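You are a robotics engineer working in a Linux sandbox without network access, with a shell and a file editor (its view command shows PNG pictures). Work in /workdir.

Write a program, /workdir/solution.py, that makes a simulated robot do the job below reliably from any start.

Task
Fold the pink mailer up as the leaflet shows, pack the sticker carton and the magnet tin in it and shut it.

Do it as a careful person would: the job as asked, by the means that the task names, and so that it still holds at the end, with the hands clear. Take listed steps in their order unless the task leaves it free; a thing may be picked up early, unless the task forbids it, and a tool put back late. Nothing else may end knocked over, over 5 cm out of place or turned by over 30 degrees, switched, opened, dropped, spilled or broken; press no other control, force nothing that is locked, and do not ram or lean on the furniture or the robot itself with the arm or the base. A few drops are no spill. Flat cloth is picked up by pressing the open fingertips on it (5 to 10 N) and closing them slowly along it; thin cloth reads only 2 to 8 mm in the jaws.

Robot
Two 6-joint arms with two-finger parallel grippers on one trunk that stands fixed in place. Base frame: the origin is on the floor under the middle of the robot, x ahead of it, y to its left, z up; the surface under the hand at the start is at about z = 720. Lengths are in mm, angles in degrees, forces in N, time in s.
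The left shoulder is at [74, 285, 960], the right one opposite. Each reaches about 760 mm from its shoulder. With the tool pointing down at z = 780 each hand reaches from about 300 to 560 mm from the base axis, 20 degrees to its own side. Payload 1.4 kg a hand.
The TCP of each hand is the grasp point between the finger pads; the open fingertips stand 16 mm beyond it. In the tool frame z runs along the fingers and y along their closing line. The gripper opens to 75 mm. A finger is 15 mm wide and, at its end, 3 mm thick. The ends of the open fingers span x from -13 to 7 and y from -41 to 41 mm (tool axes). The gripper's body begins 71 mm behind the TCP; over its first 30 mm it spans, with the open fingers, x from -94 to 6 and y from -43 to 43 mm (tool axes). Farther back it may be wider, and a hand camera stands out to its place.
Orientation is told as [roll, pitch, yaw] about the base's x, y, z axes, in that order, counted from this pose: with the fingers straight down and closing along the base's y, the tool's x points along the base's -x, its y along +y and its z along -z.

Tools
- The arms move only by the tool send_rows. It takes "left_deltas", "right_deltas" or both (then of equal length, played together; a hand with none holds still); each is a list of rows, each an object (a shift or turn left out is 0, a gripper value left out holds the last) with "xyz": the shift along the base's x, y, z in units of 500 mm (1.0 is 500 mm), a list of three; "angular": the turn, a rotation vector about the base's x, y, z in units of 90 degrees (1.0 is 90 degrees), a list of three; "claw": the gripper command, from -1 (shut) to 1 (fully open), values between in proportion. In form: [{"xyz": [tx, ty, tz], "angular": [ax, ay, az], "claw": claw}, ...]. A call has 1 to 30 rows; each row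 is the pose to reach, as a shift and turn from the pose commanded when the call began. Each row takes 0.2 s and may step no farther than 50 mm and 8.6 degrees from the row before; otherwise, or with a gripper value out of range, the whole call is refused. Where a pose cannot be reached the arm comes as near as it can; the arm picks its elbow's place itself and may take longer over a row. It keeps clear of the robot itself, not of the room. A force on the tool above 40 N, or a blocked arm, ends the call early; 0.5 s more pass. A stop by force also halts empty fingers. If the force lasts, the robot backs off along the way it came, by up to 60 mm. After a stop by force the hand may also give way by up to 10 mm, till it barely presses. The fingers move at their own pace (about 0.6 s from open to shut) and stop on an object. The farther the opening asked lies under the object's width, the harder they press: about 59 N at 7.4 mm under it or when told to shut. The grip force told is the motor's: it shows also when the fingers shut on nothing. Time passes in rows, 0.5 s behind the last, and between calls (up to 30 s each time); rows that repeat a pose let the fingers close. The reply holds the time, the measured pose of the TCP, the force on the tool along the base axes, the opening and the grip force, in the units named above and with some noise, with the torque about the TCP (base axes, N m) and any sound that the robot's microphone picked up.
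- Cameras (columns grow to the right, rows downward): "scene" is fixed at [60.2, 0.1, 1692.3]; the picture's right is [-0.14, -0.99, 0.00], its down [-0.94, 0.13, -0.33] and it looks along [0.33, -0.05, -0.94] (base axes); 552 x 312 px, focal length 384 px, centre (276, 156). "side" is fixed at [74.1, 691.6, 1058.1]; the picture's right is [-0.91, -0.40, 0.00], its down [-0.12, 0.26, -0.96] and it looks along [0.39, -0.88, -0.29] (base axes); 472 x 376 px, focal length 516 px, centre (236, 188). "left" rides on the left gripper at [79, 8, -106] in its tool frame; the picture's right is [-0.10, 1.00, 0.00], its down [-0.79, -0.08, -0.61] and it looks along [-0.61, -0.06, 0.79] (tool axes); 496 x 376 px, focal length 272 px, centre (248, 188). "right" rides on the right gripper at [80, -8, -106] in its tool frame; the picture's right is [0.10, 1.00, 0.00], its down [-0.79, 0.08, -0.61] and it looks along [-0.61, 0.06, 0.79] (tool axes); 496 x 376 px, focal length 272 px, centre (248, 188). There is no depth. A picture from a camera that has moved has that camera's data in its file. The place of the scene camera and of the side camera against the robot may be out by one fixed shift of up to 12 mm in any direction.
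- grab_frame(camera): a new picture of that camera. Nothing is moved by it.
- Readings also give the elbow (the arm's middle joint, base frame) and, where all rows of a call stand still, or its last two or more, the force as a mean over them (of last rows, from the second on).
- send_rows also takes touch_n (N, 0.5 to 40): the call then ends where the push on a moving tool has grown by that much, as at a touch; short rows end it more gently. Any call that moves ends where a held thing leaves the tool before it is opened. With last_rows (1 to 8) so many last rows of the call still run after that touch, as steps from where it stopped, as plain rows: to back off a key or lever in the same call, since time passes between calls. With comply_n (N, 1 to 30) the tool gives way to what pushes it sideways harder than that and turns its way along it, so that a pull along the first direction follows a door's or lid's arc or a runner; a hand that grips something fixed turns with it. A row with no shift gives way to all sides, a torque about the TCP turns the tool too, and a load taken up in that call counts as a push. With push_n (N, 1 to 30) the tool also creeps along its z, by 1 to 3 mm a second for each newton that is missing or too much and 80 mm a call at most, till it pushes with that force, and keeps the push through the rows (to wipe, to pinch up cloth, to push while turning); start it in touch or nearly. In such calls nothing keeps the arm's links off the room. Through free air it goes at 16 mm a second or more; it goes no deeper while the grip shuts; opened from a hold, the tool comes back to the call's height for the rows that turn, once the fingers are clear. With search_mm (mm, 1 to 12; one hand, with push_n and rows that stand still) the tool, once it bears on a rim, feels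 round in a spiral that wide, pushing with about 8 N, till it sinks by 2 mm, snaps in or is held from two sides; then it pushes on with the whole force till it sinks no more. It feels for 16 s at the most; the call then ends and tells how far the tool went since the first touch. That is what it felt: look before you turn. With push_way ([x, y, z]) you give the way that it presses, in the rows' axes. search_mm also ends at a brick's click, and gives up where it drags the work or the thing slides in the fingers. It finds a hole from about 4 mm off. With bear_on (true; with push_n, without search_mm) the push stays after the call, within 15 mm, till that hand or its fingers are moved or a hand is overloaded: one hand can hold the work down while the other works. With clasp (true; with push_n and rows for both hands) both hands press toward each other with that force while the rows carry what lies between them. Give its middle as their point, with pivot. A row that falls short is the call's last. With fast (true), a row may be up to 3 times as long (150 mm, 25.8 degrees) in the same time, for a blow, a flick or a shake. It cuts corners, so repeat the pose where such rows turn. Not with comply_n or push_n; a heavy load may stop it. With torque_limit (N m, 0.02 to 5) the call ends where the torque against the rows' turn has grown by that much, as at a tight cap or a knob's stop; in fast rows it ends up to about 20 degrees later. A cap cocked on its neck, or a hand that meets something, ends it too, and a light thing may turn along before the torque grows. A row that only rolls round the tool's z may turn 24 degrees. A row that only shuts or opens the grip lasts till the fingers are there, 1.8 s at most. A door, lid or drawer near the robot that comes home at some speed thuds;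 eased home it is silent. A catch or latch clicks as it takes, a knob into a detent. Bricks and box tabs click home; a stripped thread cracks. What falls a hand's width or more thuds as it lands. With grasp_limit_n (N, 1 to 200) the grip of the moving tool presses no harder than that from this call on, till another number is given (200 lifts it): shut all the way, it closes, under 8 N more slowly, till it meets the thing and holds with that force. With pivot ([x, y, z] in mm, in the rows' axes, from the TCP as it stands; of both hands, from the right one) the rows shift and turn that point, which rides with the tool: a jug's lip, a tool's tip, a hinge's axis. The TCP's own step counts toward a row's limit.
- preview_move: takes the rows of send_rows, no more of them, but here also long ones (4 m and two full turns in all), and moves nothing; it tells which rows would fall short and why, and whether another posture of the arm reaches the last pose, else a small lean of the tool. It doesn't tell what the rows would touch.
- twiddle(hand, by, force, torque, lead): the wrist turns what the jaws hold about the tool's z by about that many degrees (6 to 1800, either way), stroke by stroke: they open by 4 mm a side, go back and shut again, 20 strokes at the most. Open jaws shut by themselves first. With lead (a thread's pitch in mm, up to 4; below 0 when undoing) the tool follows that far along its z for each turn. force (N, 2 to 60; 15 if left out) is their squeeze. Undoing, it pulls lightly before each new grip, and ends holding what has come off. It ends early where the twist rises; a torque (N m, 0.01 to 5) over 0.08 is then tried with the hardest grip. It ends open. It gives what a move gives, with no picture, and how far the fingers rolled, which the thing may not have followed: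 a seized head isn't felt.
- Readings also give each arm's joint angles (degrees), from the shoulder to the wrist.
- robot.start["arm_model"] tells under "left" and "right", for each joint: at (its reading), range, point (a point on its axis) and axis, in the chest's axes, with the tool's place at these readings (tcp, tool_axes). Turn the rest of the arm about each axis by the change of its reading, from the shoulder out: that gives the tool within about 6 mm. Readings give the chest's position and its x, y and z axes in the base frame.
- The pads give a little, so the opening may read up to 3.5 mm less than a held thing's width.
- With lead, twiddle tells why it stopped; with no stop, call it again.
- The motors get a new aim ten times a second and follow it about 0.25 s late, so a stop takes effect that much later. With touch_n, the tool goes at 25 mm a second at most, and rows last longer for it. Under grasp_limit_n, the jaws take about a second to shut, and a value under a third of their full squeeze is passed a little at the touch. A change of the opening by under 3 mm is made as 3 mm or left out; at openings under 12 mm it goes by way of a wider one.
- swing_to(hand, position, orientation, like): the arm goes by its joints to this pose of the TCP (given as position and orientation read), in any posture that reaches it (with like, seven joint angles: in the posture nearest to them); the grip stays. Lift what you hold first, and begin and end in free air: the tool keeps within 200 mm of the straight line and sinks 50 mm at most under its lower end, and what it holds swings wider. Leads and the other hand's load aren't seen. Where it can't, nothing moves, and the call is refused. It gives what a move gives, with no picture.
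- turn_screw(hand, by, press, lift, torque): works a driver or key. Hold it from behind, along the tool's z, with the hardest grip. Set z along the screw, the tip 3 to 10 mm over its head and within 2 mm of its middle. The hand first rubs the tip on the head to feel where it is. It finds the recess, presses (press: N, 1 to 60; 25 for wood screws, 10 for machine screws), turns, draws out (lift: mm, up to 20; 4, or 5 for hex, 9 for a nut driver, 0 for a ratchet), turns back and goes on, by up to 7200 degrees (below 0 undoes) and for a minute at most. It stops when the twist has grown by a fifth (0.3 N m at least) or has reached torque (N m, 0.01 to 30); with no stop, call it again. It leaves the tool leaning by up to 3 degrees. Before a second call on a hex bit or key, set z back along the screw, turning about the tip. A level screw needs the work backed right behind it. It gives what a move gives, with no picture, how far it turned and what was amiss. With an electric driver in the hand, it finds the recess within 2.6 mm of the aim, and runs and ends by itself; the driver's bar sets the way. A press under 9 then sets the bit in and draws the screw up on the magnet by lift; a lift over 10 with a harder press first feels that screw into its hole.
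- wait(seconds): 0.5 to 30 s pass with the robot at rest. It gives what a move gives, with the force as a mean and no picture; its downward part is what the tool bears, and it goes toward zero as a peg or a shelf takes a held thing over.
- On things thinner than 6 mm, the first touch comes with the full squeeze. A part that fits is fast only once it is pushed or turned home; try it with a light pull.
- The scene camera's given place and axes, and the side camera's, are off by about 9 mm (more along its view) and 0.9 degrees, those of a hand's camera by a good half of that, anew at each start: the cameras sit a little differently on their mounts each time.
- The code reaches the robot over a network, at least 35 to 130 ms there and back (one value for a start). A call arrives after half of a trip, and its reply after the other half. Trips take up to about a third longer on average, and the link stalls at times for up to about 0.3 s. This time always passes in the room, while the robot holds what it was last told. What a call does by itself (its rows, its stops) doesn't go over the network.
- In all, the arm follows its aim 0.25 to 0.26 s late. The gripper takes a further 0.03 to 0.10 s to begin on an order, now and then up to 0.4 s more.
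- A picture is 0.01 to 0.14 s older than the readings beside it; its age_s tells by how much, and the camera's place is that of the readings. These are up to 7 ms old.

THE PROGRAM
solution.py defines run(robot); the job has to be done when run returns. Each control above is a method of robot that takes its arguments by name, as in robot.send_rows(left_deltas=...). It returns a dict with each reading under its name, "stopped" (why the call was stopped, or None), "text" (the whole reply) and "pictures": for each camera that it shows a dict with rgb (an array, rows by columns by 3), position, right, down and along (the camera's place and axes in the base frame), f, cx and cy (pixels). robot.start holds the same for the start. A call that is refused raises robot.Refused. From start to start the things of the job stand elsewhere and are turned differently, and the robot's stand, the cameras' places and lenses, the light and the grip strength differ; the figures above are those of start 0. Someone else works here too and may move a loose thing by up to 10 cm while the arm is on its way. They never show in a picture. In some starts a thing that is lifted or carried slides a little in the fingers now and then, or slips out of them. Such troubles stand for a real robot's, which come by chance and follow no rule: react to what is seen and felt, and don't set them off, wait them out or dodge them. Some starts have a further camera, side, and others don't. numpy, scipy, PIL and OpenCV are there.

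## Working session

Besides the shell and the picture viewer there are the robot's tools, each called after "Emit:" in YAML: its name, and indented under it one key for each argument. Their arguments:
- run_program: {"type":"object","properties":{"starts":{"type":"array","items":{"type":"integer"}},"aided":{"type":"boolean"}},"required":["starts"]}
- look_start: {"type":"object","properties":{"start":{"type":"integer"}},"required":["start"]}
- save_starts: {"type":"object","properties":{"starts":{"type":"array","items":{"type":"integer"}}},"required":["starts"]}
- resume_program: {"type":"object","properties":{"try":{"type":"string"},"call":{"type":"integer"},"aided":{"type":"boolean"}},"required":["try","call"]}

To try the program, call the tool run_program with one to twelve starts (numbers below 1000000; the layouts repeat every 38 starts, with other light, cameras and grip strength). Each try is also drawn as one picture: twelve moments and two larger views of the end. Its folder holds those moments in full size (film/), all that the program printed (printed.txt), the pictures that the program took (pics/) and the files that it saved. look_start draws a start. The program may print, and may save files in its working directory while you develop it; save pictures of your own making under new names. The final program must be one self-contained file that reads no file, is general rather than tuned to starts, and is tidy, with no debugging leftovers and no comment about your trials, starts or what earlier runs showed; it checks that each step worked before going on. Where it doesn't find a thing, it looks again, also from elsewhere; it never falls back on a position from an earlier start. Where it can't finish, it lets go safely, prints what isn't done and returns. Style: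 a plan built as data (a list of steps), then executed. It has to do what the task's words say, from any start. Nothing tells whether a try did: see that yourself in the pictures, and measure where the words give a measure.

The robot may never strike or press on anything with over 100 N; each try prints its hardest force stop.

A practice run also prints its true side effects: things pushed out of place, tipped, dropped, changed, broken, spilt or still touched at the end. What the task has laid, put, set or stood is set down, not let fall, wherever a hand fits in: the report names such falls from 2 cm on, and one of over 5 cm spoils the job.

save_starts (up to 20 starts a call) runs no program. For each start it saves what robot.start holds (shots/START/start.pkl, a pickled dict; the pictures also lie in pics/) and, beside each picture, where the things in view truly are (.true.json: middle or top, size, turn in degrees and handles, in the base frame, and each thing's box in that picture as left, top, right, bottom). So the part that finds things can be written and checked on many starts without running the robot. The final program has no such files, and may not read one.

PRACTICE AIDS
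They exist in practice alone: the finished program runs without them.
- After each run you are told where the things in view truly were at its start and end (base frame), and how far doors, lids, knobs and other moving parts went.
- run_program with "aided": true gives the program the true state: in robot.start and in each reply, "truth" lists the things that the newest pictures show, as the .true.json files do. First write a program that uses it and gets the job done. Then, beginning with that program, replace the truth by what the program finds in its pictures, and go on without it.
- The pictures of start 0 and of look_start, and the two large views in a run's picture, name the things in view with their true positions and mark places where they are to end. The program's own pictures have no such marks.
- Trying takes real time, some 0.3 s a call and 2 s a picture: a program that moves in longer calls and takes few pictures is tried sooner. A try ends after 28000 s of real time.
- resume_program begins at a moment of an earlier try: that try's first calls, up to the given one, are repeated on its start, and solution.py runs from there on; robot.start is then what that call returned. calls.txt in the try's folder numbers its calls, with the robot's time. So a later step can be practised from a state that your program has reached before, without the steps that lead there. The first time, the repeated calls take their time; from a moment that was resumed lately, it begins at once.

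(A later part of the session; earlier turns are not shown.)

Emit:
run_program:
  starts: [304,307,310,313,316,319,322,325,328,331,334,340]
  aided: false

```text
start 304: the program ran to its end; ended at 1027 s after 699 calls; force stops 0; side effects: none; picture: runs/085_start304/film.png
truly, at the start (base frame, mm): pink mailer middle [371.0, -136.0, 721.0], turned -17.0 degrees; sticker carton middle [348.0, 199.0, 728.0], turned -45.0 degrees; pink mailer inside top [373.0, -132.0, 723.0], turned -17.0 degrees; magnet tin middle [403.0, -407.0, 728.0], turned -75.0 degrees; pink mailer left back ear middle [287.0, -21.0, 721.0], turned to 0.0 degrees (shut 90.0, open 0.0); pink mailer left lid wing middle [323.0, 58.0, 721.0], turned to 0.0 degrees (shut 90.0, open 0.0); pink mailer left wall top middle [223.0, -90.0, 721.0], turned to -0.0 degrees (shut 90.0, open 0.0); pink mailer left outer wall middle [254.0, -99.0, 721.0], turned to -0.0 degrees (shut 90.0, open 0.0); pink mailer left inner wall middle [192.0, -80.0, 721.0], turned to -0.0 degrees (shut 90.0, open 0.0); pink mailer back wall middle [397.0, -54.0, 721.0], turned to -0.0 degrees (shut 90.0, open 0.0); pink mailer lid middle [422.0, 27.0, 721.0], turned to -0.0 degrees (shut 90.0, open 0.0); pink mailer front wall middle [346.0, -218.0, 721.0], turned to 0.0 degrees (shut 90.0, open 0.0); pink mailer tuck flap middle [446.0, 104.0, 721.0], turned to 0.0 degrees (shut 90.0, open 0.0); pink mailer right front ear middle [456.0, -251.0, 721.0], turned to -0.0 degrees (shut 90.0, open 0.0); pink mailer left front ear middle [237.0, -183.0, 721.0], turned to -0.0 degrees (shut 90.0, open 0.0); pink mailer right lid wing middle [521.0, -3.0, 721.0], turned to 0.0 degrees (shut 90.0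, open 0.0)
truly, at the end (base frame, mm): pink mailer middle [407.0, -9.0, 721.0], turned -116.0 degrees; sticker carton middle [423.0, 8.0, 731.0], turned -25.0 degrees; pink mailer inside top [411.0, -11.0, 723.0], turned -116.0 degrees; magnet tin middle [391.0, -48.0, 731.0], turned -11.0 degrees; pink mailer right wall top middle [368.0, -90.0, 781.0], turned to 88.3 degrees (shut 90.0, open 0.0); pink mailer right outer wall middle [367.0, -93.0, 751.0], turned to 89.5 degrees (shut 90.0, open 0.0); pink mailer right back ear middle [396.0, -104.0, 749.0], turned to 89.5 degrees (shut 90.0, open 0.0); pink mailer right inner wall middle [370.0, -87.0, 752.0], turned to 91.0 degrees (shut 90.0, open 0.0); pink mailer right lid wing middle [372.0, -83.0, 756.0], turned to 91.2 degrees (shut 90.0, open 0.0); pink mailer right front ear middle [339.0, -76.0, 750.0], turned to 89.5 degrees (shut 90.0, open 0.0); pink mailer left front ear middle [417.0, 86.0, 750.0], turned to 89.5 degrees (shut 90.0, open 0.0); pink mailer left wall top middle [446.0, 72.0, 780.0], turned to 92.9 degrees (shut 90.0, open 0.0); pink mailer left outer wall middle [448.0, 75.0, 751.0], turned to 89.5 degrees (shut 90.0, open 0.0); pink mailer left inner wall middle [445.0, 69.0, 751.0], turned to 86.4 degrees (shut 90.0, open 0.0); pink mailer left lid wing middle [443.0, 64.0, 757.0], turned to 90.9 degrees (shut 90.0, open 0.0); pink mailer left back ear middle [474.0, 59.0, 749.0], turned to 89.5 degrees (shut 90.0, open 0.0)
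truly, parts that move: pink mailer left back ear turns from 90 (shut) to 0 (open) degrees: 0 at the start, -78.9 to 160 on the way, 89.5 at the end; pink mailer left lid wing turns from 90 (shut) to 0 (open) degrees: 0 at the start, -0.6 to 172 on the way, 90.9 at the end; pink mailer left wall top turns from 90 (shut) to 0 (open) degrees: -0 at the start, -0 to 99.1 on the way, 92.9 at the end; pink mailer left outer wall turns from 90 (shut) to 0 (open) degrees: -0 at the start, -0 to 90.4 on the way, 89.5 at the end; pink mailer left inner wall turns from 90 (shut) to 0 (open) degrees: -0 at the start, -0 to 109.9 on the way, 86.4 at the end; pink mailer back wall turns from 90 (shut) to 0 (open) degrees: -0 at the start, -0 to 161.7 on the way, 90.9 at the end; pink mailer lid turns from 90 (shut) to 0 (open) degrees: -0 at the start, -73.5 to 91.5 on the way, 91.5 at the end; pink mailer front wall turns from 90 (shut) to 0 (open) degrees: 0 at the start, 0 to 161.7 on the way, 89.5 at the end
The mailer is folded, packed and shut.

start 307: the program ran to its end; ended at 1145 s after 765 calls; force stops 0; side effects: none; picture: runs/085_start307/film.png
truly, at the start (base frame, mm): pink mailer middle [448.0, 67.0, 721.0], turned -108.0 degrees; sticker carton middle [552.0, 317.0, 728.0], turned 92.0 degrees; pink mailer inside top [452.0, 66.0, 723.0], turned -108.0 degrees; magnet tin middle [526.0, -316.0, 728.0], turned -45.0 degrees; pink mailer right inner wall middle [390.0, -112.0, 721.0], turned to 0.0 degrees (shut 90.0, open 0.0); pink mailer right wall top middle [400.0, -81.0, 721.0], turned to 0.0 degrees (shut 90.0, open 0.0); pink mailer right front ear middle [332.0, -16.0, 721.0], turned to -0.0 degrees (shut 90.0, open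 0.0); pink mailer right outer wall middle [410.0, -50.0, 721.0], turned to -0.0 degrees (shut 90.0, open 0.0); pink mailer right back ear middle [493.0, -68.0, 721.0], turned to 0.0 degrees (shut 90.0, open 0.0); pink mailer front wall middle [366.0, 94.0, 721.0], turned to 0.0 degrees (shut 90.0, open 0.0); pink mailer right lid wing middle [579.0, -83.0, 721.0], turned to 0.0 degrees (shut 90.0, open 0.0); pink mailer back wall middle [530.0, 41.0, 721.0], turned to -0.0 degrees (shut 90.0, open 0.0); pink mailer left front ear middle [402.0, 203.0, 721.0], turned to -0.0 degrees (shut 90.0, open 0.0); pink mailer lid middle [610.0, 16.0, 721.0], turned to -0.0 degrees (shut 90.0, open 0.0); pink mailer left inner wall middle [505.0, 247.0, 721.0], turned to 0.0 degrees (shut 90.0, open 0.0); pink mailer left outer wall middle [485.0, 185.0, 721.0], turned to -0.0 degrees (shut 90.0, open 0.0)
truly, at the end (base frame, mm): pink mailer middle [407.0, -12.0, 721.0], turned -115.0 degrees; sticker carton middle [427.0, 5.0, 731.0], turned 156.0 degrees; pink mailer inside top [411.0, -14.0, 723.0], turned -115.0 degrees; magnet tin middle [391.0, -48.0, 731.0], turned 19.0 degrees; pink mailer right wall top middle [369.0, -93.0, 781.0], turned to 89.8 degrees (shut 90.0, open 0.0); pink mailer right outer wall middle [367.0, -96.0, 751.0], turned to 89.5 degrees (shut 90.0, open 0.0); pink mailer right back ear middle [397.0, -107.0, 749.0], turned to 89.5 degrees (shut 90.0, open 0.0); pink mailer right inner wall middle [370.0, -90.0, 752.0], turned to 89.5 degrees (shut 90.0, open 0.0); pink mailer right lid wing middle [373.0, -86.0, 756.0], turned to 89.6 degrees (shut 90.0, open 0.0); pink mailer right front ear middle [340.0, -80.0, 750.0], turned to 89.5 degrees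 (shut 90.0, open 0.0); pink mailer left front ear middle [417.0, 83.0, 750.0], turned to 89.5 degrees (shut 90.0, open 0.0); pink mailer left wall top middle [445.0, 70.0, 780.0], turned to 93.5 degrees (shut 90.0, open 0.0); pink mailer left outer wall middle [447.0, 73.0, 751.0], turned to 89.5 degrees (shut 90.0, open 0.0); pink mailer left inner wall middle [444.0, 66.0, 751.0], turned to 85.8 degrees (shut 90.0, open 0.0); pink mailer left lid wing middle [442.0, 61.0, 757.0], turned to 92.5 degrees (shut 90.0, open 0.0); pink mailer lid middle [408.0, -12.0, 778.0], turned to 91.3 degrees (shut 90.0, open 0.0)
truly, parts that move: pink mailer right inner wall turns from 90 (shut) to 0 (open) degrees: 0 at the start, 0 to 108.7 on the way, 89.5 at the end; pink mailer right wall top turns from 90 (shut) to 0 (open) degrees: 0 at the start, 0 to 98.9 on the way, 89.8 at the end; pink mailer right front ear turns from 90 (shut) to 0 (open) degrees: -0 at the start, -78.8 to 170.5 on the way, 89.5 at the end; pink mailer right outer wall turns from 90 (shut) to 0 (open) degrees: -0 at the start, -0 to 90.4 on the way, 89.5 at the end; pink mailer right back ear turns from 90 (shut) to 0 (open) degrees: 0 at the start, -74.4 to 161.6 on the way, 89.5 at the end; pink mailer front wall turns from 90 (shut) to 0 (open) degrees: 0 at the start, 0 to 161.3 on the way, 89.3 at the end; pink mailer right lid wing turns from 90 (shut) to 0 (open) degrees: 0 at the start, 0 to 169.4 on the way, 89.6 at the end; pink mailer back wall turns from 90 (shut) to 0 (open) degrees: -0 at the start, -0 to 160.1 on the way, 91.1 at the end
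The mailer is folded, packed and shut.

start 310: the program ran to its end; ended at 1125 s after 758 calls; force stops 0; side effects: none; picture: runs/085_start310/film.png
truly, at the start (base frame, mm): pink mailer middle [359.0, 61.0, 721.0], turned -115.0 degrees; sticker carton middle [367.0, 347.0, 728.0], turned -99.0 degrees; pink mailer inside top [363.0, 59.0, 723.0], turned -115.0 degrees; magnet tin middle [448.0, -279.0, 728.0], turned -111.0 degrees; pink mailer right wall top middle [293.0, -80.0, 721.0], turned to 0.0 degrees (shut 90.0, open 0.0); pink mailer right outer wall middle [307.0, -51.0, 721.0], turned to -0.0 degrees (shut 90.0, open 0.0); pink mailer right inner wall middle [279.0, -110.0, 721.0], turned to 0.0 degrees (shut 90.0, open 0.0); pink mailer left front ear middle [331.0, 201.0, 721.0], turned to -0.0 degrees (shut 90.0, open 0.0); pink mailer right front ear middle [234.0, -7.0, 721.0], turned to -0.0 degrees (shut 90.0, open 0.0); pink mailer left outer wall middle [411.0, 172.0, 721.0], turned to -0.0 degrees (shut 90.0, open 0.0); pink mailer left wall top middle [425.0, 202.0, 721.0], turned to 0.0 degrees (shut 90.0, open 0.0); pink mailer right back ear middle [387.0, -79.0, 721.0], turned to 0.0 degrees (shut 90.0, open 0.0); pink mailer left inner wall middle [439.0, 231.0, 721.0], turned to 0.0 degrees (shut 90.0, open 0.0); pink mailer front wall middle [281.0, 97.0, 721.0], turned to 0.0 degrees (shut 90.0, open 0.0); pink mailer left back ear middle [485.0, 129.0, 721.0], turned to 0.0 degrees (shut 90.0, open 0.0); pink mailer back wall middle [437.0, 24.0, 721.0], turned to -0.0 degrees (shut 90.0, open 0.0)
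truly, at the end (base frame, mm): pink mailer middle [409.0, -14.0, 721.0], turned -115.0 degrees; sticker carton middle [421.0, 5.0, 731.0], turned 154.0 degrees; pink mailer inside top [413.0, -15.0, 723.0], turned -115.0 degrees; magnet tin middle [393.0, -51.0, 731.0], turned -49.0 degrees; pink mailer right wall top middle [370.0, -95.0, 781.0], turned to 88.5 degrees (shut 90.0, open 0.0); pink mailer right outer wall middle [369.0, -98.0, 751.0], turned to 89.5 degrees (shut 90.0, open 0.0); pink mailer right back ear middle [398.0, -108.0, 749.0], turned to 89.5 degrees (shut 90.0, open 0.0); pink mailer right inner wall middle [372.0, -92.0, 752.0], turned to 90.8 degrees (shut 90.0, open 0.0); pink mailer right lid wing middle [375.0, -88.0, 756.0], turned to 90.5 degrees (shut 90.0, open 0.0); pink mailer right front ear middle [342.0, -81.0, 750.0], turned to 89.5 degrees (shut 90.0, open 0.0); pink mailer left front ear middle [419.0, 82.0, 750.0], turned to 89.5 degrees (shut 90.0, open 0.0); pink mailer left wall top middle [448.0, 68.0, 780.0], turned to 93.5 degrees (shut 90.0, open 0.0); pink mailer left outer wall middle [449.0, 71.0, 751.0], turned to 89.5 degrees (shut 90.0, open 0.0); pink mailer left inner wall middle [446.0, 65.0, 751.0], turned to 85.8 degrees (shut 90.0, open 0.0); pink mailer left lid wing middle [445.0, 60.0, 757.0], turned to 91.2 degrees (shut 90.0, open 0.0); pink mailer left back ear middle [476.0, 55.0, 749.0], turned to 89.5 degrees (shut 90.0, open 0.0)
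truly, parts that move: pink mailer right wall top turns from 90 (shut) to 0 (open) degrees: 0 at the start, 0 to 99.1 on the way, 88.5 at the end; pink mailer right outer wall turns from 90 (shut) to 0 (open) degrees: -0 at the start, -0 to 90.4 on the way, 89.5 at the end; pink mailer right inner wall turns from 90 (shut) to 0 (open) degrees: 0 at the start, 0 to 109.4 on the way, 90.8 at the end; pink mailer left front ear turns from 90 (shut) to 0 (open) degrees: -0 at the start, -78.9 to 170.2 on the way, 89.5 at the end; pink mailer right front ear turns from 90 (shut) to 0 (open) degrees: -0 at the start, -78.9 to 171.4 on the way, 89.5 at the end; pink mailer left outer wall turns from 90 (shut) to 0 (open) degrees: -0 at the start, -0.2 to 90.4 on the way, 89.5 at the end; pink mailer left wall top turns from 90 (shut) to 0 (open) degrees: 0 at the start, 0 to 99.5 on the way, 93.5 at the end; pink mailer right back ear turns from 90 (shut) to 0 (open) degrees: 0 at the start, -76.6 to 165.4 on the way, 89.5 at the end
Trying to put the carton out of the way: the carton has been moved
Trying to pack the tin: the tin is not firmly in the fingers
The mailer is folded, packed and shut.

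start 313: the program ran to its end; ended at 1034 s after 727 calls; force stops 0; side effects: none; picture: runs/085_start313/film.png
truly, at the start (base frame, mm): pink mailer middle [396.0, -15.0, 721.0], turned -117.0 degrees; sticker carton middle [353.0, 318.0, 728.0], turned -138.0 degrees; pink mailer inside top [400.0, -17.0, 723.0], turned -117.0 degrees; magnet tin middle [423.0, -267.0, 728.0], turned -35.0 degrees; pink mailer left front ear middle [374.0, 125.0, 721.0], turned to -0.0 degrees (shut 90.0, open 0.0); pink mailer right outer wall middle [340.0, -125.0, 721.0], turned to -0.0 degrees (shut 90.0, open 0.0); pink mailer right wall top middle [325.0, -154.0, 721.0], turned to 0.0 degrees (shut 90.0, open 0.0); pink mailer right front ear middle [268.0, -79.0, 721.0], turned to -0.0 degrees (shut 90.0, open 0.0); pink mailer right inner wall middle [310.0, -183.0, 721.0], turned to 0.0 degrees (shut 90.0, open 0.0); pink mailer left wall top middle [468.0, 123.0, 721.0], turned to 0.0 degrees (shut 90.0, open 0.0); pink mailer left outer wall middle [453.0, 94.0, 721.0], turned to -0.0 degrees (shut 90.0, open 0.0); pink mailer left inner wall middle [483.0, 152.0, 721.0], turned to 0.0 degrees (shut 90.0, open 0.0); pink mailer right back ear middle [419.0, -156.0, 721.0], turned to 0.0 degrees (shut 90.0, open 0.0); pink mailer front wall middle [320.0, 24.0, 721.0], turned to 0.0 degrees (shut 90.0, open 0.0); pink mailer back wall middle [473.0, -55.0, 721.0], turned to -0.0 degrees (shut 90.0, open 0.0); pink mailer left back ear middle [524.0, 48.0, 721.0], turned to 0.0 degrees (shut 90.0, open 0.0)
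truly, at the end (base frame, mm): pink mailer middle [406.0, -12.0, 721.0], turned -115.0 degrees; sticker carton middle [418.0, 8.0, 731.0], turned 156.0 degrees; pink mailer inside top [410.0, -14.0, 723.0], turned -115.0 degrees; magnet tin middle [389.0, -53.0, 731.0], turned 31.0 degrees; pink mailer right wall top middle [368.0, -94.0, 780.0], turned to 91.4 degrees (shut 90.0, open 0.0); pink mailer right outer wall middle [367.0, -97.0, 751.0], turned to 89.5 degrees (shut 90.0, open 0.0); pink mailer right back ear middle [397.0, -107.0, 749.0], turned to 89.5 degrees (shut 90.0, open 0.0); pink mailer right inner wall middle [370.0, -91.0, 751.0], turned to 87.9 degrees (shut 90.0, open 0.0); pink mailer right lid wing middle [373.0, -87.0, 756.0], turned to 90.8 degrees (shut 90.0, open 0.0); pink mailer right front ear middle [339.0, -81.0, 750.0], turned to 89.5 degrees (shut 90.0, open 0.0); pink mailer left front ear middle [415.0, 83.0, 750.0], turned to 89.5 degrees (shut 90.0, open 0.0); pink mailer left wall top middle [444.0, 70.0, 780.0], turned to 92.9 degrees (shut 90.0, open 0.0); pink mailer left outer wall middle [445.0, 73.0, 751.0], turned to 89.5 degrees (shut 90.0, open 0.0); pink mailer left inner wall middle [442.0, 66.0, 751.0], turned to 86.4 degrees (shut 90.0, open 0.0); pink mailer left lid wing middle [441.0, 61.0, 757.0], turned to 92.1 degrees (shut 90.0, open 0.0); pink mailer lid middle [407.0, -12.0, 778.0], turned to 91.4 degrees (shut 90.0, open 0.0)
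truly, parts that move: pink mailer left front ear turns from 90 (shut) to 0 (open) degrees: -0 at the start, -77.6 to 169.3 on the way, 89.5 at the end; pink mailer right outer wall turns from 90 (shut) to 0 (open) degrees: -0 at the start, -0 to 90.4 on the way, 89.5 at the end; pink mailer right wall top turns from 90 (shut) to 0 (open) degrees: 0 at the start, 0 to 98.9 on the way, 91.4 at the end; pink mailer right front ear turns from 90 (shut) to 0 (open) degrees: -0 at the start, -77.6 to 172 on the way, 89.5 at the end; pink mailer right inner wall turns from 90 (shut) to 0 (open) degrees: 0 at the start, 0 to 109.8 on the way, 87.9 at the end; pink mailer left wall top turns from 90 (shut) to 0 (open) degrees: 0 at the start, 0 to 98.5 on the way, 92.9 at the end; pink mailer left outer wall turns from 90 (shut) to 0 (open) degrees: -0 at the start, -0 to 90.4 on the way, 89.5 at the end; pink mailer left inner wall turns from 90 (shut) to 0 (open) degrees: 0 at the start, 0 to 107.5 on the way, 86.4 at the end
The mailer is folded, packed and shut.

start 316: the program ran to its end; ended at 1074 s after 729 calls; force stops 0; side effects: none; picture: runs/085_start316/film.png
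truly, at the start (base frame, mm): pink mailer middle [402.0, -155.0, 721.0], turned -159.0 degrees; sticker carton middle [423.0, 110.0, 728.0], turned 94.0 degrees; pink mailer inside top [404.0, -159.0, 723.0], turned -159.0 degrees; magnet tin middle [431.0, -500.0, 728.0], turned 9.0 degrees; pink mailer right front ear middle [265.0, -116.0, 721.0], turned to -0.0 degrees (shut 90.0, open 0.0); pink mailer front wall middle [372.0, -75.0, 721.0], turned to 0.0 degrees (shut 90.0, open 0.0); pink mailer right outer wall middle [287.0, -199.0, 721.0], turned to -0.0 degrees (shut 90.0, open 0.0); pink mailer left front ear middle [480.0, -35.0, 721.0], turned to -0.0 degrees (shut 90.0, open 0.0); pink mailer right wall top middle [256.0, -210.0, 721.0], turned to -0.0 degrees (shut 90.0, open 0.0); pink mailer right inner wall middle [226.0, -222.0, 721.0], turned to -0.0 degrees (shut 90.0, open 0.0); pink mailer left outer wall middle [517.0, -111.0, 721.0], turned to -0.0 degrees (shut 90.0, open 0.0); pink mailer right back ear middle [325.0, -275.0, 721.0], turned to 0.0 degrees (shut 90.0, open 0.0); pink mailer back wall middle [433.0, -235.0, 721.0], turned to -0.0 degrees (shut 90.0, open 0.0); pink mailer left wall top middle [548.0, -100.0, 721.0], turned to 0.0 degrees (shut 90.0, open 0.0); pink mailer left inner wall middle [578.0, -88.0, 721.0], turned to 0.0 degrees (shut 90.0, open 0.0); pink mailer right lid wing middle [366.0, -352.0, 721.0], turned to 0.0 degrees (shut 90.0, open 0.0)
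truly, at the end (base frame, mm): pink mailer middle [412.0, -8.0, 721.0], turned -115.0 degrees; sticker carton middle [431.0, 8.0, 731.0], turned 154.0 degrees; pink mailer inside top [416.0, -10.0, 723.0], turned -115.0 degrees; magnet tin middle [397.0, -45.0, 731.0], turned 73.0 degrees; pink mailer right wall top middle [374.0, -90.0, 780.0], turned to 93.6 degrees (shut 90.0, open 0.0); pink mailer right outer wall middle [373.0, -93.0, 751.0], turned to 89.5 degrees (shut 90.0, open 0.0); pink mailer right back ear middle [402.0, -103.0, 749.0], turned to 89.5 degrees (shut 90.0, open 0.0); pink mailer right inner wall middle [376.0, -86.0, 751.0], turned to 85.7 degrees (shut 90.0, open 0.0); pink mailer right front ear middle [345.0, -76.0, 750.0], turned to 89.5 degrees (shut 90.0, open 0.0); pink mailer right lid wing middle [380.0, -79.0, 757.0], turned to 99.5 degrees (shut 90.0, open 0.0); pink mailer left front ear middle [422.0, 87.0, 750.0], turned to 89.5 degrees (shut 90.0, open 0.0); pink mailer left wall top middle [450.0, 74.0, 780.0], turned to 92.7 degrees (shut 90.0, open 0.0); pink mailer left outer wall middle [452.0, 77.0, 751.0], turned to 89.5 degrees (shut 90.0, open 0.0); pink mailer left inner wall middle [449.0, 70.0, 751.0], turned to 86.6 degrees (shut 90.0, open 0.0); pink mailer left lid wing middle [448.0, 66.0, 757.0], turned to 91.0 degrees (shut 90.0, open 0.0); pink mailer front wall middle [361.0, 16.0, 751.0], turned to 89.5 degrees (shut 90.0, open 0.0)
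truly, parts that move: pink mailer right front ear turns from 90 (shut) to 0 (open) degrees: -0 at the start, -76.6 to 166.4 on the way, 89.5 at the end; pink mailer front wall turns from 90 (shut) to 0 (open) degrees: 0 at the start, -0.1 to 160.7 on the way, 89.5 at the end; pink mailer right outer wall turns from 90 (shut) to 0 (open) degrees: -0 at the start, -0 to 90.4 on the way, 89.5 at the end; pink mailer left front ear turns from 90 (shut) to 0 (open) degrees: -0 at the start, -76.6 to 166.4 on the way, 89.5 at the end; pink mailer right wall top turns from 90 (shut) to 0 (open) degrees: -0 at the start, -0.1 to 99 on the way, 93.6 at the end; pink mailer right inner wall turns from 90 (shut) to 0 (open) degrees: -0 at the start, -0.1 to 109.9 on the way, 85.7 at the end; pink mailer left outer wall turns from 90 (shut) to 0 (open) degrees: -0 at the start, -0 to 90.4 on the way, 89.5 at the end; pink mailer right back ear turns from 90 (shut) to 0 (open) degrees: 0 at the start, -41.8 to 172 on the way, 89.5 at the end
The mailer is folded, packed and shut.

start 319: the program ran to its end; ended at 1151 s after 809 calls; force stops 0; side effects: none; picture: runs/085_start319/film.png
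truly, at the start (base frame, mm): pink mailer middle [444.0, 112.0, 721.0], turned -121.0 degrees; sticker carton middle [401.0, 353.0, 728.0], turned -145.0 degrees; pink mailer inside top [447.0, 110.0, 723.0], turned -121.0 degrees; magnet tin middle [483.0, -218.0, 728.0], turned 173.0 degrees; pink mailer front wall middle [370.0, 156.0, 721.0], turned to 0.0 degrees (shut 90.0, open 0.0); pink mailer left front ear middle [431.0, 254.0, 721.0], turned to -0.0 degrees (shut 90.0, open 0.0); pink mailer right front ear middle [312.0, 58.0, 721.0], turned to -0.0 degrees (shut 90.0, open 0.0); pink mailer left outer wall middle [507.0, 218.0, 721.0], turned to -0.0 degrees (shut 90.0, open 0.0); pink mailer left wall top middle [524.0, 246.0, 721.0], turned to 0.0 degrees (shut 90.0, open 0.0); pink mailer left inner wall middle [541.0, 273.0, 721.0], turned to 0.0 degrees (shut 90.0, open 0.0); pink mailer right outer wall middle [380.0, 7.0, 721.0], turned to -0.0 degrees (shut 90.0, open 0.0); pink mailer right wall top middle [363.0, -21.0, 721.0], turned to 0.0 degrees (shut 90.0, open 0.0); pink mailer back wall middle [518.0, 68.0, 721.0], turned to -0.0 degrees (shut 90.0, open 0.0); pink mailer left back ear middle [576.0, 167.0, 721.0], turned to 0.0 degrees (shut 90.0, open 0.0); pink mailer right inner wall middle [347.0, -49.0, 721.0], turned to 0.0 degrees (shut 90.0, open 0.0); pink mailer right back ear middle [457.0, -30.0, 721.0], turned to 0.0 degrees (shut 90.0, open 0.0)
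truly, at the end (base frame, mm): pink mailer middle [409.0, -11.0, 721.0], turned -115.0 degrees; sticker carton middle [423.0, 9.0, 731.0], turned 155.0 degrees; pink mailer inside top [412.0, -13.0, 723.0], turned -115.0 degrees; magnet tin middle [395.0, -46.0, 731.0], turned -123.0 degrees; pink mailer right wall top middle [370.0, -93.0, 781.0], turned to 87.8 degrees (shut 90.0, open 0.0); pink mailer right outer wall middle [368.0, -96.0, 751.0], turned to 89.5 degrees (shut 90.0, open 0.0); pink mailer right back ear middle [398.0, -106.0, 749.0], turned to 89.5 degrees (shut 90.0, open 0.0); pink mailer right inner wall middle [371.0, -89.0, 752.0], turned to 91.5 degrees (shut 90.0, open 0.0); pink mailer right lid wing middle [374.0, -84.0, 757.0], turned to 93.2 degrees (shut 90.0, open 0.0); pink mailer right front ear middle [341.0, -79.0, 750.0], turned to 89.5 degrees (shut 90.0, open 0.0); pink mailer left front ear middle [418.0, 84.0, 750.0], turned to 89.5 degrees (shut 90.0, open 0.0); pink mailer left wall top middle [447.0, 70.0, 780.0], turned to 93.6 degrees (shut 90.0, open 0.0); pink mailer left outer wall middle [449.0, 73.0, 751.0], turned to 89.5 degrees (shut 90.0, open 0.0); pink mailer left inner wall middle [446.0, 67.0, 751.0], turned to 85.7 degrees (shut 90.0, open 0.0); pink mailer left lid wing middle [444.0, 62.0, 757.0], turned to 90.8 degrees (shut 90.0, open 0.0); pink mailer lid middle [409.0, -11.0, 778.0], turned to 91.4 degrees (shut 90.0, open 0.0)
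truly, parts that move: pink mailer front wall turns from 90 (shut) to 0 (open) degrees: 0 at the start, 0 to 161.6 on the way, 89.4 at the end; pink mailer left front ear turns from 90 (shut) to 0 (open) degrees: -0 at the start, -78.9 to 168.9 on the way, 89.5 at the end; pink mailer right front ear turns from 90 (shut) to 0 (open) degrees: -0 at the start, -78.9 to 172 on the way, 89.5 at the end; pink mailer left outer wall turns from 90 (shut) to 0 (open) degrees: -0 at the start, -0.1 to 90.4 on the way, 89.5 at the end; pink mailer left wall top turns from 90 (shut) to 0 (open) degrees: 0 at the start, -0.3 to 99.5 on the way, 93.6 at the end; pink mailer left inner wall turns from 90 (shut) to 0 (open) degrees: 0 at the start, 0 to 109.6 on the way, 85.7 at the end; pink mailer right outer wall turns from 90 (shut) to 0 (open) degrees: -0 at the start, -0 to 90.4 on the way, 89.5 at the end; pink mailer right wall top turns from 90 (shut) to 0 (open) degrees: 0 at the start, -0.1 to 97.9 on the way, 87.8 at the end
The mailer is folded, packed and shut.

start 322: the program ran to its end; ended at 1077 s after 732 calls; force stops 0; side effects: none; picture: runs/085_start322/film.png
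truly, at the start (base frame, mm): pink mailer middle [396.0, -197.0, 721.0], turned -84.0 degrees; sticker carton middle [503.0, 193.0, 728.0], turned 121.0 degrees; pink mailer inside top [400.0, -197.0, 723.0], turned -84.0 degrees; magnet tin middle [531.0, -442.0, 728.0], turned -14.0 degrees; pink mailer right inner wall middle [414.0, -384.0, 721.0], turned to 0.0 degrees (shut 90.0, open 0.0); pink mailer right front ear middle [323.0, -320.0, 721.0], turned to -0.0 degrees (shut 90.0, open 0.0); pink mailer right wall top middle [411.0, -352.0, 721.0], turned to 0.0 degrees (shut 90.0, open 0.0); pink mailer right outer wall middle [408.0, -320.0, 721.0], turned to -0.0 degrees (shut 90.0, open 0.0)
truly, at the end (base frame, mm): pink mailer middle [411.0, -13.0, 721.0], turned -115.0 degrees; sticker carton middle [427.0, 7.0, 731.0], turned 155.0 degrees; pink mailer inside top [414.0, -14.0, 723.0], turned -115.0 degrees; magnet tin middle [392.0, -52.0, 731.0], turned 70.0 degrees; pink mailer right wall top middle [373.0, -95.0, 780.0], turned to 90.7 degrees (shut 90.0, open 0.0); pink mailer right outer wall middle [372.0, -98.0, 751.0], turned to 89.5 degrees (shut 90.0, open 0.0); pink mailer right back ear middle [401.0, -108.0, 749.0], turned to 89.5 degrees (shut 90.0, open 0.0); pink mailer right inner wall middle [375.0, -91.0, 751.0], turned to 88.7 degrees (shut 90.0, open 0.0); pink mailer right lid wing middle [377.0, -87.0, 757.0], turned to 92.3 degrees (shut 90.0, open 0.0); pink mailer right front ear middle [344.0, -81.0, 750.0], turned to 89.5 degrees (shut 90.0, open 0.0); pink mailer left front ear middle [419.0, 83.0, 750.0], turned to 89.5 degrees (shut 90.0, open 0.0); pink mailer left wall top middle [448.0, 69.0, 780.0], turned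 to 93.1 degrees (shut 90.0, open 0.0); pink mailer left outer wall middle [450.0, 72.0, 751.0], turned to 89.5 degrees (shut 90.0, open 0.0); pink mailer left inner wall middle [447.0, 66.0, 751.0], turned to 86.2 degrees (shut 90.0, open 0.0); pink mailer left lid wing middle [445.0, 61.0, 757.0], turned to 91.2 degrees (shut 90.0, open 0.0); pink mailer left back ear middle [476.0, 56.0, 749.0], turned to 89.5 degrees (shut 90.0, open 0.0)
truly, parts that move: pink mailer right inner wall turns from 90 (shut) to 0 (open) degrees: 0 at the start, 0 to 109.7 on the way, 88.7 at the end; pink mailer right front ear turns from 90 (shut) to 0 (open) degrees: -0 at the start, -78.9 to 172 on the way, 89.5 at the end; pink mailer right wall top turns from 90 (shut) to 0 (open) degrees: 0 at the start, 0 to 99.3 on the way, 90.7 at the end; pink mailer right outer wall turns from 90 (shut) to 0 (open) degrees: -0 at the start, -0 to 90.4 on the way, 89.5 at the end; pink mailer front wall turns from 90 (shut) to 0 (open) degrees: 0 at the start, 0 to 161.7 on the way, 89.5 at the end; pink mailer right back ear turns from 90 (shut) to 0 (open) degrees: 0 at the start, -77.1 to 164.3 on the way, 89.5 at the end; pink mailer back wall turns from 90 (shut) to 0 (open) degrees: -0 at the start, -0 to 160.9 on the way, 90.9 at the end; pink mailer left front ear turns from 90 (shut) to 0 (open) degrees: -0 at the start, -78.9 to 170.9 on the way, 89.5 at the end
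The mailer is folded, packed and shut.

start 325: the program ran to its end; ended at 1065 s after 740 calls; force stops 0; side effects: none; picture: runs/085_start325/film.png
truly, at the start (base frame, mm): pink mailer middle [448.0, -194.0, 721.0], turned -107.0 degrees; sticker carton middle [498.0, 158.0, 728.0], turned -119.0 degrees; pink mailer inside top [452.0, -195.0, 723.0], turned -107.0 degrees; magnet tin middle [496.0, -414.0, 728.0], turned -85.0 degrees; pink mailer right inner wall middle [393.0, -374.0, 721.0], turned to 0.0 degrees (shut 90.0, open 0.0); pink mailer right wall top middle [402.0, -343.0, 721.0], turned to 0.0 degrees (shut 90.0, open 0.0); pink mailer right front ear middle [333.0, -278.0, 721.0], turned to -0.0 degrees (shut 90.0, open 0.0); pink mailer right outer wall middle [412.0, -311.0, 721.0], turned to -0.0 degrees (shut 90.0, open 0.0); pink mailer right back ear middle [495.0, -329.0, 721.0], turned to 0.0 degrees (shut 90.0, open 0.0)
truly, at the end (base frame, mm): pink mailer middle [410.0, -10.0, 721.0], turned -115.0 degrees; sticker carton middle [428.0, 10.0, 731.0], turned 155.0 degrees; pink mailer inside top [413.0, -11.0, 723.0], turned -115.0 degrees; magnet tin middle [395.0, -47.0, 731.0], turned -20.0 degrees; pink mailer right wall top middle [372.0, -92.0, 781.0], turned to 89.1 degrees (shut 90.0, open 0.0); pink mailer right outer wall middle [370.0, -95.0, 751.0], turned to 89.5 degrees (shut 90.0, open 0.0); pink mailer right back ear middle [400.0, -105.0, 749.0], turned to 89.5 degrees (shut 90.0, open 0.0); pink mailer right inner wall middle [373.0, -88.0, 752.0], turned to 90.2 degrees (shut 90.0, open 0.0); pink mailer right lid wing middle [376.0, -84.0, 757.0], turned to 92.1 degrees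 (shut 90.0, open 0.0); pink mailer right front ear middle [343.0, -78.0, 750.0], turned to 89.5 degrees (shut 90.0, open 0.0); pink mailer left front ear middle [419.0, 85.0, 750.0], turned to 89.5 degrees (shut 90.0, open 0.0); pink mailer left wall top middle [448.0, 72.0, 780.0], turned to 92.8 degrees (shut 90.0, open 0.0); pink mailer left outer wall middle [449.0, 75.0, 751.0], turned to 89.5 degrees (shut 90.0, open 0.0); pink mailer left inner wall middle [446.0, 69.0, 751.0], turned to 86.5 degrees (shut 90.0, open 0.0); pink mailer left lid wing middle [445.0, 65.0, 757.0], turned to 89.1 degrees (shut 90.0, open 0.0); pink mailer left back ear middle [476.0, 59.0, 749.0], turned to 89.5 degrees (shut 90.0, open 0.0)
truly, parts that move: pink mailer right inner wall turns from 90 (shut) to 0 (open) degrees: 0 at the start, 0 to 110.4 on the way, 90.2 at the end; pink mailer right wall top turns from 90 (shut) to 0 (open) degrees: 0 at the start, 0 to 99 on the way, 89.1 at the end; pink mailer right front ear turns from 90 (shut) to 0 (open) degrees: -0 at the start, -76.8 to 169.3 on the way, 89.5 at the end; pink mailer right outer wall turns from 90 (shut) to 0 (open) degrees: -0 at the start, -0 to 90.4 on the way, 89.5 at the end; pink mailer right back ear turns from 90 (shut) to 0 (open) degrees: 0 at the start, -78.9 to 169.8 on the way, 89.5 at the end; pink mailer front wall turns from 90 (shut) to 0 (open) degrees: 0 at the start, 0 to 160.8 on the way, 89.4 at the end; pink mailer back wall turns from 90 (shut) to 0 (open) degrees: -0 at the start, -0 to 161.5 on the way, 90.9 at the end; pink mailer right lid wing turns from 90 (shut) to 0 (open) degrees: 0 at the start, -0.5 to 171.9 on the way, 92.1 at the end
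The mailer is folded, packed and shut.

start 328: the program ran to its end; ended at 1089 s after 765 calls; force stops 0; side effects: none; picture: runs/085_start328/film.png
truly, at the start (base frame, mm): pink mailer middle [320.0, -9.0, 721.0], turned -87.0 degrees; sticker carton middle [391.0, 304.0, 728.0], turned 54.0 degrees; pink mailer inside top [324.0, -9.0, 723.0], turned -87.0 degrees; magnet tin middle [417.0, -287.0, 728.0], turned 41.0 degrees; pink mailer left outer wall middle [314.0, 114.0, 721.0], turned to -0.0 degrees (shut 90.0, open 0.0); pink mailer left wall top middle [312.0, 147.0, 721.0], turned to 0.0 degrees (shut 90.0, open 0.0); pink mailer left inner wall middle [310.0, 179.0, 721.0], turned to 0.0 degrees (shut 90.0, open 0.0); pink mailer left back ear middle [399.0, 110.0, 721.0], turned to 0.0 degrees (shut 90.0, open 0.0); pink mailer left front ear middle [230.0, 101.0, 721.0], turned to -0.0 degrees (shut 90.0, open 0.0); pink mailer back wall middle [406.0, -5.0, 721.0], turned to -0.0 degrees (shut 90.0, open 0.0); pink mailer right outer wall middle [327.0, -132.0, 721.0], turned to -0.0 degrees (shut 90.0, open 0.0); pink mailer front wall middle [235.0, -14.0, 721.0], turned to 0.0 degrees (shut 90.0, open 0.0); pink mailer right wall top middle [328.0, -165.0, 721.0], turned to 0.0 degrees (shut 90.0, open 0.0); pink mailer left lid wing middle [486.0, 103.0, 721.0], turned to 0.0 degrees (shut 90.0, open 0.0); pink mailer right front ear middle [242.0, -128.0, 721.0], turned to -0.0 degrees (shut 90.0, open 0.0); pink mailer right inner wall middle [330.0, -197.0, 721.0], turned to 0.0 degrees (shut 90.0, open 0.0)
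truly, at the end (base frame, mm): pink mailer middle [409.0, -9.0, 721.0], turned -115.0 degrees; sticker carton middle [421.0, 10.0, 731.0], turned -24.0 degrees; pink mailer inside top [413.0, -10.0, 723.0], turned -115.0 degrees; magnet tin middle [395.0, -47.0, 731.0], turned 106.0 degrees; pink mailer right wall top middle [371.0, -91.0, 780.0], turned to 90.7 degrees (shut 90.0, open 0.0); pink mailer right outer wall middle [370.0, -94.0, 751.0], turned to 89.5 degrees (shut 90.0, open 0.0); pink mailer right back ear middle [400.0, -104.0, 749.0], turned to 89.5 degrees (shut 90.0, open 0.0); pink mailer right inner wall middle [373.0, -87.0, 751.0], turned to 88.6 degrees (shut 90.0, open 0.0); pink mailer right lid wing middle [376.0, -82.0, 757.0], turned to 93.0 degrees (shut 90.0, open 0.0); pink mailer right front ear middle [342.0, -77.0, 750.0], turned to 89.5 degrees (shut 90.0, open 0.0); pink mailer left front ear middle [418.0, 86.0, 750.0], turned to 89.5 degrees (shut 90.0, open 0.0); pink mailer left wall top middle [447.0, 73.0, 780.0], turned to 93.5 degrees (shut 90.0, open 0.0); pink mailer left outer wall middle [448.0, 76.0, 751.0], turned to 89.5 degrees (shut 90.0, open 0.0); pink mailer left inner wall middle [445.0, 70.0, 751.0], turned to 85.8 degrees (shut 90.0, open 0.0); pink mailer left lid wing middle [444.0, 64.0, 757.0], turned to 92.6 degrees (shut 90.0, open 0.0); pink mailer left back ear middle [475.0, 60.0, 749.0], turned to 89.5 degrees (shut 90.0, open 0.0)
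truly, parts that move: pink mailer left outer wall turns from 90 (shut) to 0 (open) degrees: -0 at the start, -0 to 90.4 on the way, 89.5 at the end; pink mailer left wall top turns from 90 (shut) to 0 (open) degrees: 0 at the start, 0 to 99.4 on the way, 93.5 at the end; pink mailer left inner wall turns from 90 (shut) to 0 (open) degrees: 0 at the start, 0 to 107.1 on the way, 85.8 at the end; pink mailer left back ear turns from 90 (shut) to 0 (open) degrees: 0 at the start, -78.5 to 161.1 on the way, 89.5 at the end; pink mailer left front ear turns from 90 (shut) to 0 (open) degrees: -0 at the start, -78.9 to 166.7 on the way, 89.5 at the end; pink mailer back wall turns from 90 (shut) to 0 (open) degrees: -0 at the start, -0 to 161.2 on the way, 91 at the end; pink mailer right outer wall turns from 90 (shut) to 0 (open) degrees: -0 at the start, -0 to 90.4 on the way, 89.5 at the end; pink mailer front wall turns from 90 (shut) to 0 (open) degrees: 0 at the start, 0 to 161.5 on the way, 89.4 at the end
The mailer is folded, packed and shut.

start 331: the program ran to its end; ended at 1345 s after 898 calls; force stops 1, the hardest at 40 N; side effects: none; picture: runs/085_start331/film.png
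truly, at the start (base frame, mm): pink mailer middle [460.0, -35.0, 721.0], turned -48.0 degrees; sticker carton middle [495.0, 257.0, 728.0], turned -29.0 degrees; pink mailer inside top [463.0, -32.0, 723.0], turned -48.0 degrees; magnet tin middle [429.0, -382.0, 728.0], turned 173.0 degrees; pink mailer left wall top middle [355.0, 81.0, 721.0], turned to 0.0 degrees (shut 90.0, open 0.0); pink mailer left inner wall middle [334.0, 105.0, 721.0], turned to 0.0 degrees (shut 90.0, open 0.0); pink mailer left outer wall middle [378.0, 56.0, 721.0], turned to -0.0 degrees (shut 90.0, open 0.0); pink mailer left front ear middle [320.0, -7.0, 721.0], turned to -0.0 degrees (shut 90.0, open 0.0); pink mailer right front ear middle [474.0, -177.0, 721.0], turned to -0.0 degrees (shut 90.0, open 0.0); pink mailer left back ear middle [446.0, 107.0, 721.0], turned to 0.0 degrees (shut 90.0, open 0.0); pink mailer front wall middle [397.0, -92.0, 721.0], turned to 0.0 degrees (shut 90.0, open 0.0); pink mailer right outer wall middle [543.0, -126.0, 721.0], turned to -0.0 degrees (shut 90.0, open 0.0); pink mailer right wall top middle [565.0, -150.0, 721.0], turned to 0.0 degrees (shut 90.0, open 0.0); pink mailer left lid wing middle [517.0, 157.0, 721.0], turned to 0.0 degrees (shut 90.0, open 0.0); pink mailer back wall middle [524.0, 23.0, 721.0], turned to -0.0 degrees (shut 90.0, open 0.0); pink mailer right inner wall middle [586.0, -174.0, 721.0], turned to 0.0 degrees (shut 90.0, open 0.0)
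truly, at the end (base frame, mm): pink mailer middle [401.0, -10.0, 721.0], turned -116.0 degrees; sticker carton middle [415.0, 14.0, 731.0], turned -26.0 degrees; pink mailer inside top [404.0, -12.0, 723.0], turned -116.0 degrees; magnet tin middle [386.0, -46.0, 731.0], turned -124.0 degrees; pink mailer right wall top middle [362.0, -91.0, 781.0], turned to 88.4 degrees (shut 90.0, open 0.0); pink mailer right back ear middle [390.0, -105.0, 749.0], turned to 89.5 degrees (shut 90.0, open 0.0); pink mailer right outer wall middle [360.0, -94.0, 751.0], turned to 89.5 degrees (shut 90.0, open 0.0); pink mailer right inner wall middle [363.0, -88.0, 752.0], turned to 90.9 degrees (shut 90.0, open 0.0); pink mailer right lid wing middle [367.0, -81.0, 757.0], turned to 99.8 degrees (shut 90.0, open 0.0); pink mailer right front ear middle [333.0, -77.0, 750.0], turned to 89.5 degrees (shut 90.0, open 0.0); pink mailer left front ear middle [411.0, 85.0, 750.0], turned to 89.5 degrees (shut 90.0, open 0.0); pink mailer left wall top middle [440.0, 71.0, 780.0], turned to 92.8 degrees (shut 90.0, open 0.0); pink mailer left outer wall middle [442.0, 74.0, 751.0], turned to 89.5 degrees (shut 90.0, open 0.0); pink mailer left inner wall middle [438.0, 68.0, 751.0], turned to 86.5 degrees (shut 90.0, open 0.0); pink mailer left lid wing middle [437.0, 64.0, 757.0], turned to 89.0 degrees (shut 90.0, open 0.0); pink mailer left back ear middle [468.0, 58.0, 749.0], turned to 89.5 degrees (shut 90.0, open 0.0)
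truly, parts that move: pink mailer left wall top turns from 90 (shut) to 0 (open) degrees: 0 at the start, 0 to 99.2 on the way, 92.8 at the end; pink mailer left inner wall turns from 90 (shut) to 0 (open) degrees: 0 at the start, 0 to 110.1 on the way, 86.5 at the end; pink mailer left outer wall turns from 90 (shut) to 0 (open) degrees: -0 at the start, -0 to 90.4 on the way, 89.5 at the end; pink mailer left front ear turns from 90 (shut) to 0 (open) degrees: -0 at the start, -78.4 to 172 on the way, 89.5 at the end; pink mailer right front ear turns from 90 (shut) to 0 (open) degrees: -0 at the start, -78.4 to 166.5 on the way, 89.5 at the end; pink mailer left back ear turns from 90 (shut) to 0 (open) degrees: 0 at the start, -74.7 to 152.6 on the way, 89.5 at the end; pink mailer front wall turns from 90 (shut) to 0 (open) degrees: 0 at the start, 0 to 161.2 on the way, 89.4 at the end; pink mailer right outer wall turns from 90 (shut) to 0 (open) degrees: -0 at the start, -0 to 90.4 on the way, 89.5 at the end
Trying to raise the front wall: the right hand was stopped
The mailer is folded, packed and shut.

start 334: the program ran to its end; ended at 1093 s after 736 calls; force stops 0; side effects: none; picture: runs/085_start334/film.png
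truly, at the start (base frame, mm): pink mailer middle [308.0, -44.0, 721.0], turned -108.0 degrees; sticker carton middle [359.0, 353.0, 728.0], turned 152.0 degrees; pink mailer inside top [312.0, -45.0, 723.0], turned -108.0 degrees; magnet tin middle [350.0, -331.0, 728.0], turned -78.0 degrees; pink mailer right outer wall middle [269.0, -161.0, 721.0], turned to -0.0 degrees (shut 90.0, open 0.0); pink mailer right wall top middle [259.0, -192.0, 721.0], turned to 0.0 degrees (shut 90.0, open 0.0); pink mailer right back ear middle [352.0, -180.0, 721.0], turned to 0.0 degrees (shut 90.0, open 0.0); pink mailer right inner wall middle [249.0, -222.0, 721.0], turned to 0.0 degrees (shut 90.0, open 0.0); pink mailer right front ear middle [191.0, -126.0, 721.0], turned to -0.0 degrees (shut 90.0, open 0.0); pink mailer left front ear middle [264.0, 92.0, 721.0], turned to -0.0 degrees (shut 90.0, open 0.0); pink mailer back wall middle [390.0, -71.0, 721.0], turned to -0.0 degrees (shut 90.0, open 0.0); pink mailer right lid wing middle [438.0, -196.0, 721.0], turned to 0.0 degrees (shut 90.0, open 0.0); pink mailer left outer wall middle [347.0, 73.0, 721.0], turned to -0.0 degrees (shut 90.0, open 0.0); pink mailer left wall top middle [357.0, 104.0, 721.0], turned to 0.0 degrees (shut 90.0, open 0.0); pink mailer front wall middle [227.0, -17.0, 721.0], turned to 0.0 degrees (shut 90.0, open 0.0); pink mailer left inner wall middle [367.0, 135.0, 721.0], turned to 0.0 degrees (shut 90.0, open 0.0)
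truly, at the end (base frame, mm): pink mailer middle [410.0, -12.0, 721.0], turned -115.0 degrees; sticker carton middle [426.0, 5.0, 731.0], turned 155.0 degrees; pink mailer inside top [414.0, -14.0, 723.0], turned -115.0 degrees; magnet tin middle [395.0, -52.0, 731.0], turned -14.0 degrees; pink mailer right wall top middle [372.0, -94.0, 781.0], turned to 89.7 degrees (shut 90.0, open 0.0); pink mailer right outer wall middle [370.0, -97.0, 751.0], turned to 89.5 degrees (shut 90.0, open 0.0); pink mailer right back ear middle [400.0, -107.0, 749.0], turned to 89.5 degrees (shut 90.0, open 0.0); pink mailer right inner wall middle [373.0, -90.0, 752.0], turned to 89.6 degrees (shut 90.0, open 0.0); pink mailer right lid wing middle [376.0, -85.0, 757.0], turned to 93.7 degrees (shut 90.0, open 0.0); pink mailer right front ear middle [343.0, -80.0, 750.0], turned to 89.5 degrees (shut 90.0, open 0.0); pink mailer left front ear middle [419.0, 83.0, 750.0], turned to 89.5 degrees (shut 90.0, open 0.0); pink mailer left wall top middle [448.0, 70.0, 780.0], turned to 93.3 degrees (shut 90.0, open 0.0); pink mailer left outer wall middle [450.0, 73.0, 751.0], turned to 89.5 degrees (shut 90.0, open 0.0); pink mailer left inner wall middle [447.0, 66.0, 751.0], turned to 86.0 degrees (shut 90.0, open 0.0); pink mailer left lid wing middle [445.0, 61.0, 757.0], turned to 92.5 degrees (shut 90.0, open 0.0); pink mailer left back ear middle [476.0, 56.0, 749.0], turned to 89.5 degrees (shut 90.0, open 0.0)
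truly, parts that move: pink mailer right outer wall turns from 90 (shut) to 0 (open) degrees: -0 at the start, -0 to 90.4 on the way, 89.5 at the end; pink mailer right wall top turns from 90 (shut) to 0 (open) degrees: 0 at the start, -0.1 to 98.3 on the way, 89.7 at the end; pink mailer right back ear turns from 90 (shut) to 0 (open) degrees: 0 at the start, -77.9 to 167.9 on the way, 89.5 at the end; pink mailer right inner wall turns from 90 (shut) to 0 (open) degrees: 0 at the start, -0.1 to 108.9 on the way, 89.6 at the end; pink mailer right front ear turns from 90 (shut) to 0 (open) degrees: -0 at the start, -78.9 to 170.6 on the way, 89.5 at the end; pink mailer left front ear turns from 90 (shut) to 0 (open) degrees: -0 at the start, -78.9 to 165.4 on the way, 89.5 at the end; pink mailer back wall turns from 90 (shut) to 0 (open) degrees: -0 at the start, -0 to 161.1 on the way, 91.1 at the end; pink mailer right lid wing turns from 90 (shut) to 0 (open) degrees: 0 at the start, 0 to 172 on the way, 93.7 at the end
The mailer is folded, packed and shut.

start 340: the program ran to its end; ended at 1038 s after 697 calls; force stops 0; side effects: none; picture: runs/085_start340/film.png
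truly, at the start (base frame, mm): pink mailer middle [430.0, 68.0, 721.0], turned -174.0 degrees; sticker carton middle [496.0, 350.0, 728.0], turned 130.0 degrees; pink mailer inside top [430.0, 64.0, 723.0], turned -174.0 degrees; magnet tin middle [480.0, -276.0, 728.0], turned 112.0 degrees; pink mailer right lid wing middle [345.0, -113.0, 721.0], turned to 0.0 degrees (shut 90.0, open 0.0); pink mailer right back ear middle [325.0, -29.0, 721.0], turned to 0.0 degrees (shut 90.0, open 0.0); pink mailer lid middle [448.0, -101.0, 721.0], turned to -0.0 degrees (shut 90.0, open 0.0); pink mailer back wall middle [439.0, -17.0, 721.0], turned to -0.0 degrees (shut 90.0, open 0.0); pink mailer right outer wall middle [307.0, 55.0, 721.0], turned to -0.0 degrees (shut 90.0, open 0.0); pink mailer right wall top middle [275.0, 51.0, 721.0], turned to -0.0 degrees (shut 90.0, open 0.0); pink mailer right inner wall middle [243.0, 48.0, 721.0], turned to -0.0 degrees (shut 90.0, open 0.0); pink mailer tuck flap middle [457.0, -181.0, 721.0], turned to 0.0 degrees (shut 90.0, open 0.0); pink mailer left lid wing middle [551.0, -91.0, 721.0], turned to 0.0 degrees (shut 90.0, open 0.0); pink mailer right front ear middle [306.0, 140.0, 721.0], turned to -0.0 degrees (shut 90.0, open 0.0); pink mailer left back ear middle [553.0, -3.0, 721.0], turned to 0.0 degrees (shut 90.0, open 0.0); pink mailer front wall middle [420.0, 153.0, 721.0], turned to 0.0 degrees (shut 90.0, open 0.0)
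truly, at the end (base frame, mm): pink mailer middle [408.0, -16.0, 721.0], turned -115.0 degrees; sticker carton middle [425.0, 4.0, 731.0], turned 154.0 degrees; pink mailer inside top [412.0, -17.0, 723.0], turned -115.0 degrees; magnet tin middle [391.0, -53.0, 731.0], turned 177.0 degrees; pink mailer right wall top middle [370.0, -97.0, 781.0], turned to 88.9 degrees (shut 90.0, open 0.0); pink mailer right outer wall middle [368.0, -100.0, 751.0], turned to 89.5 degrees (shut 90.0, open 0.0); pink mailer right back ear middle [398.0, -110.0, 749.0], turned to 89.5 degrees (shut 90.0, open 0.0); pink mailer right inner wall middle [371.0, -94.0, 752.0], turned to 90.4 degrees (shut 90.0, open 0.0); pink mailer right lid wing middle [374.0, -90.0, 756.0], turned to 90.6 degrees (shut 90.0, open 0.0); pink mailer right front ear middle [341.0, -84.0, 750.0], turned to 89.5 degrees (shut 90.0, open 0.0); pink mailer left front ear middle [417.0, 80.0, 750.0], turned to 89.5 degrees (shut 90.0, open 0.0); pink mailer left wall top middle [446.0, 66.0, 780.0], turned to 93.2 degrees (shut 90.0, open 0.0); pink mailer left outer wall middle [448.0, 69.0, 751.0], turned to 89.5 degrees (shut 90.0, open 0.0); pink mailer left inner wall middle [445.0, 63.0, 751.0], turned to 86.1 degrees (shut 90.0, open 0.0); pink mailer left lid wing middle [443.0, 58.0, 757.0], turned to 90.8 degrees (shut 90.0, open 0.0); pink mailer lid middle [408.0, -16.0, 778.0], turned to 91.3 degrees (shut 90.0, open 0.0)
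truly, parts that move: pink mailer right lid wing turns from 90 (shut) to 0 (open) degrees: 0 at the start, -0.2 to 172 on the way, 90.6 at the end; pink mailer right back ear turns from 90 (shut) to 0 (open) degrees: 0 at the start, -77.5 to 167.6 on the way, 89.5 at the end; pink mailer lid turns from 90 (shut) to 0 (open) degrees: -0 at the start, -72.3 to 91.3 on the way, 91.3 at the end; pink mailer back wall turns from 90 (shut) to 0 (open) degrees: -0 at the start, -0 to 160.9 on the way, 91.2 at the end; pink mailer right outer wall turns from 90 (shut) to 0 (open) degrees: -0 at the start, -0 to 90.4 on the way, 89.5 at the end; pink mailer right wall top turns from 90 (shut) to 0 (open) degrees: -0 at the start, -0 to 98.7 on the way, 88.9 at the end; pink mailer right inner wall turns from 90 (shut) to 0 (open) degrees: -0 at the start, -0 to 111.1 on the way, 90.4 at the end; pink mailer tuck flap turns from 90 (shut) to 0 (open) degrees: 0 at the start, 0 to 127.5 on the way, 88.3 at the end
The mailer is folded, packed and shut.
```

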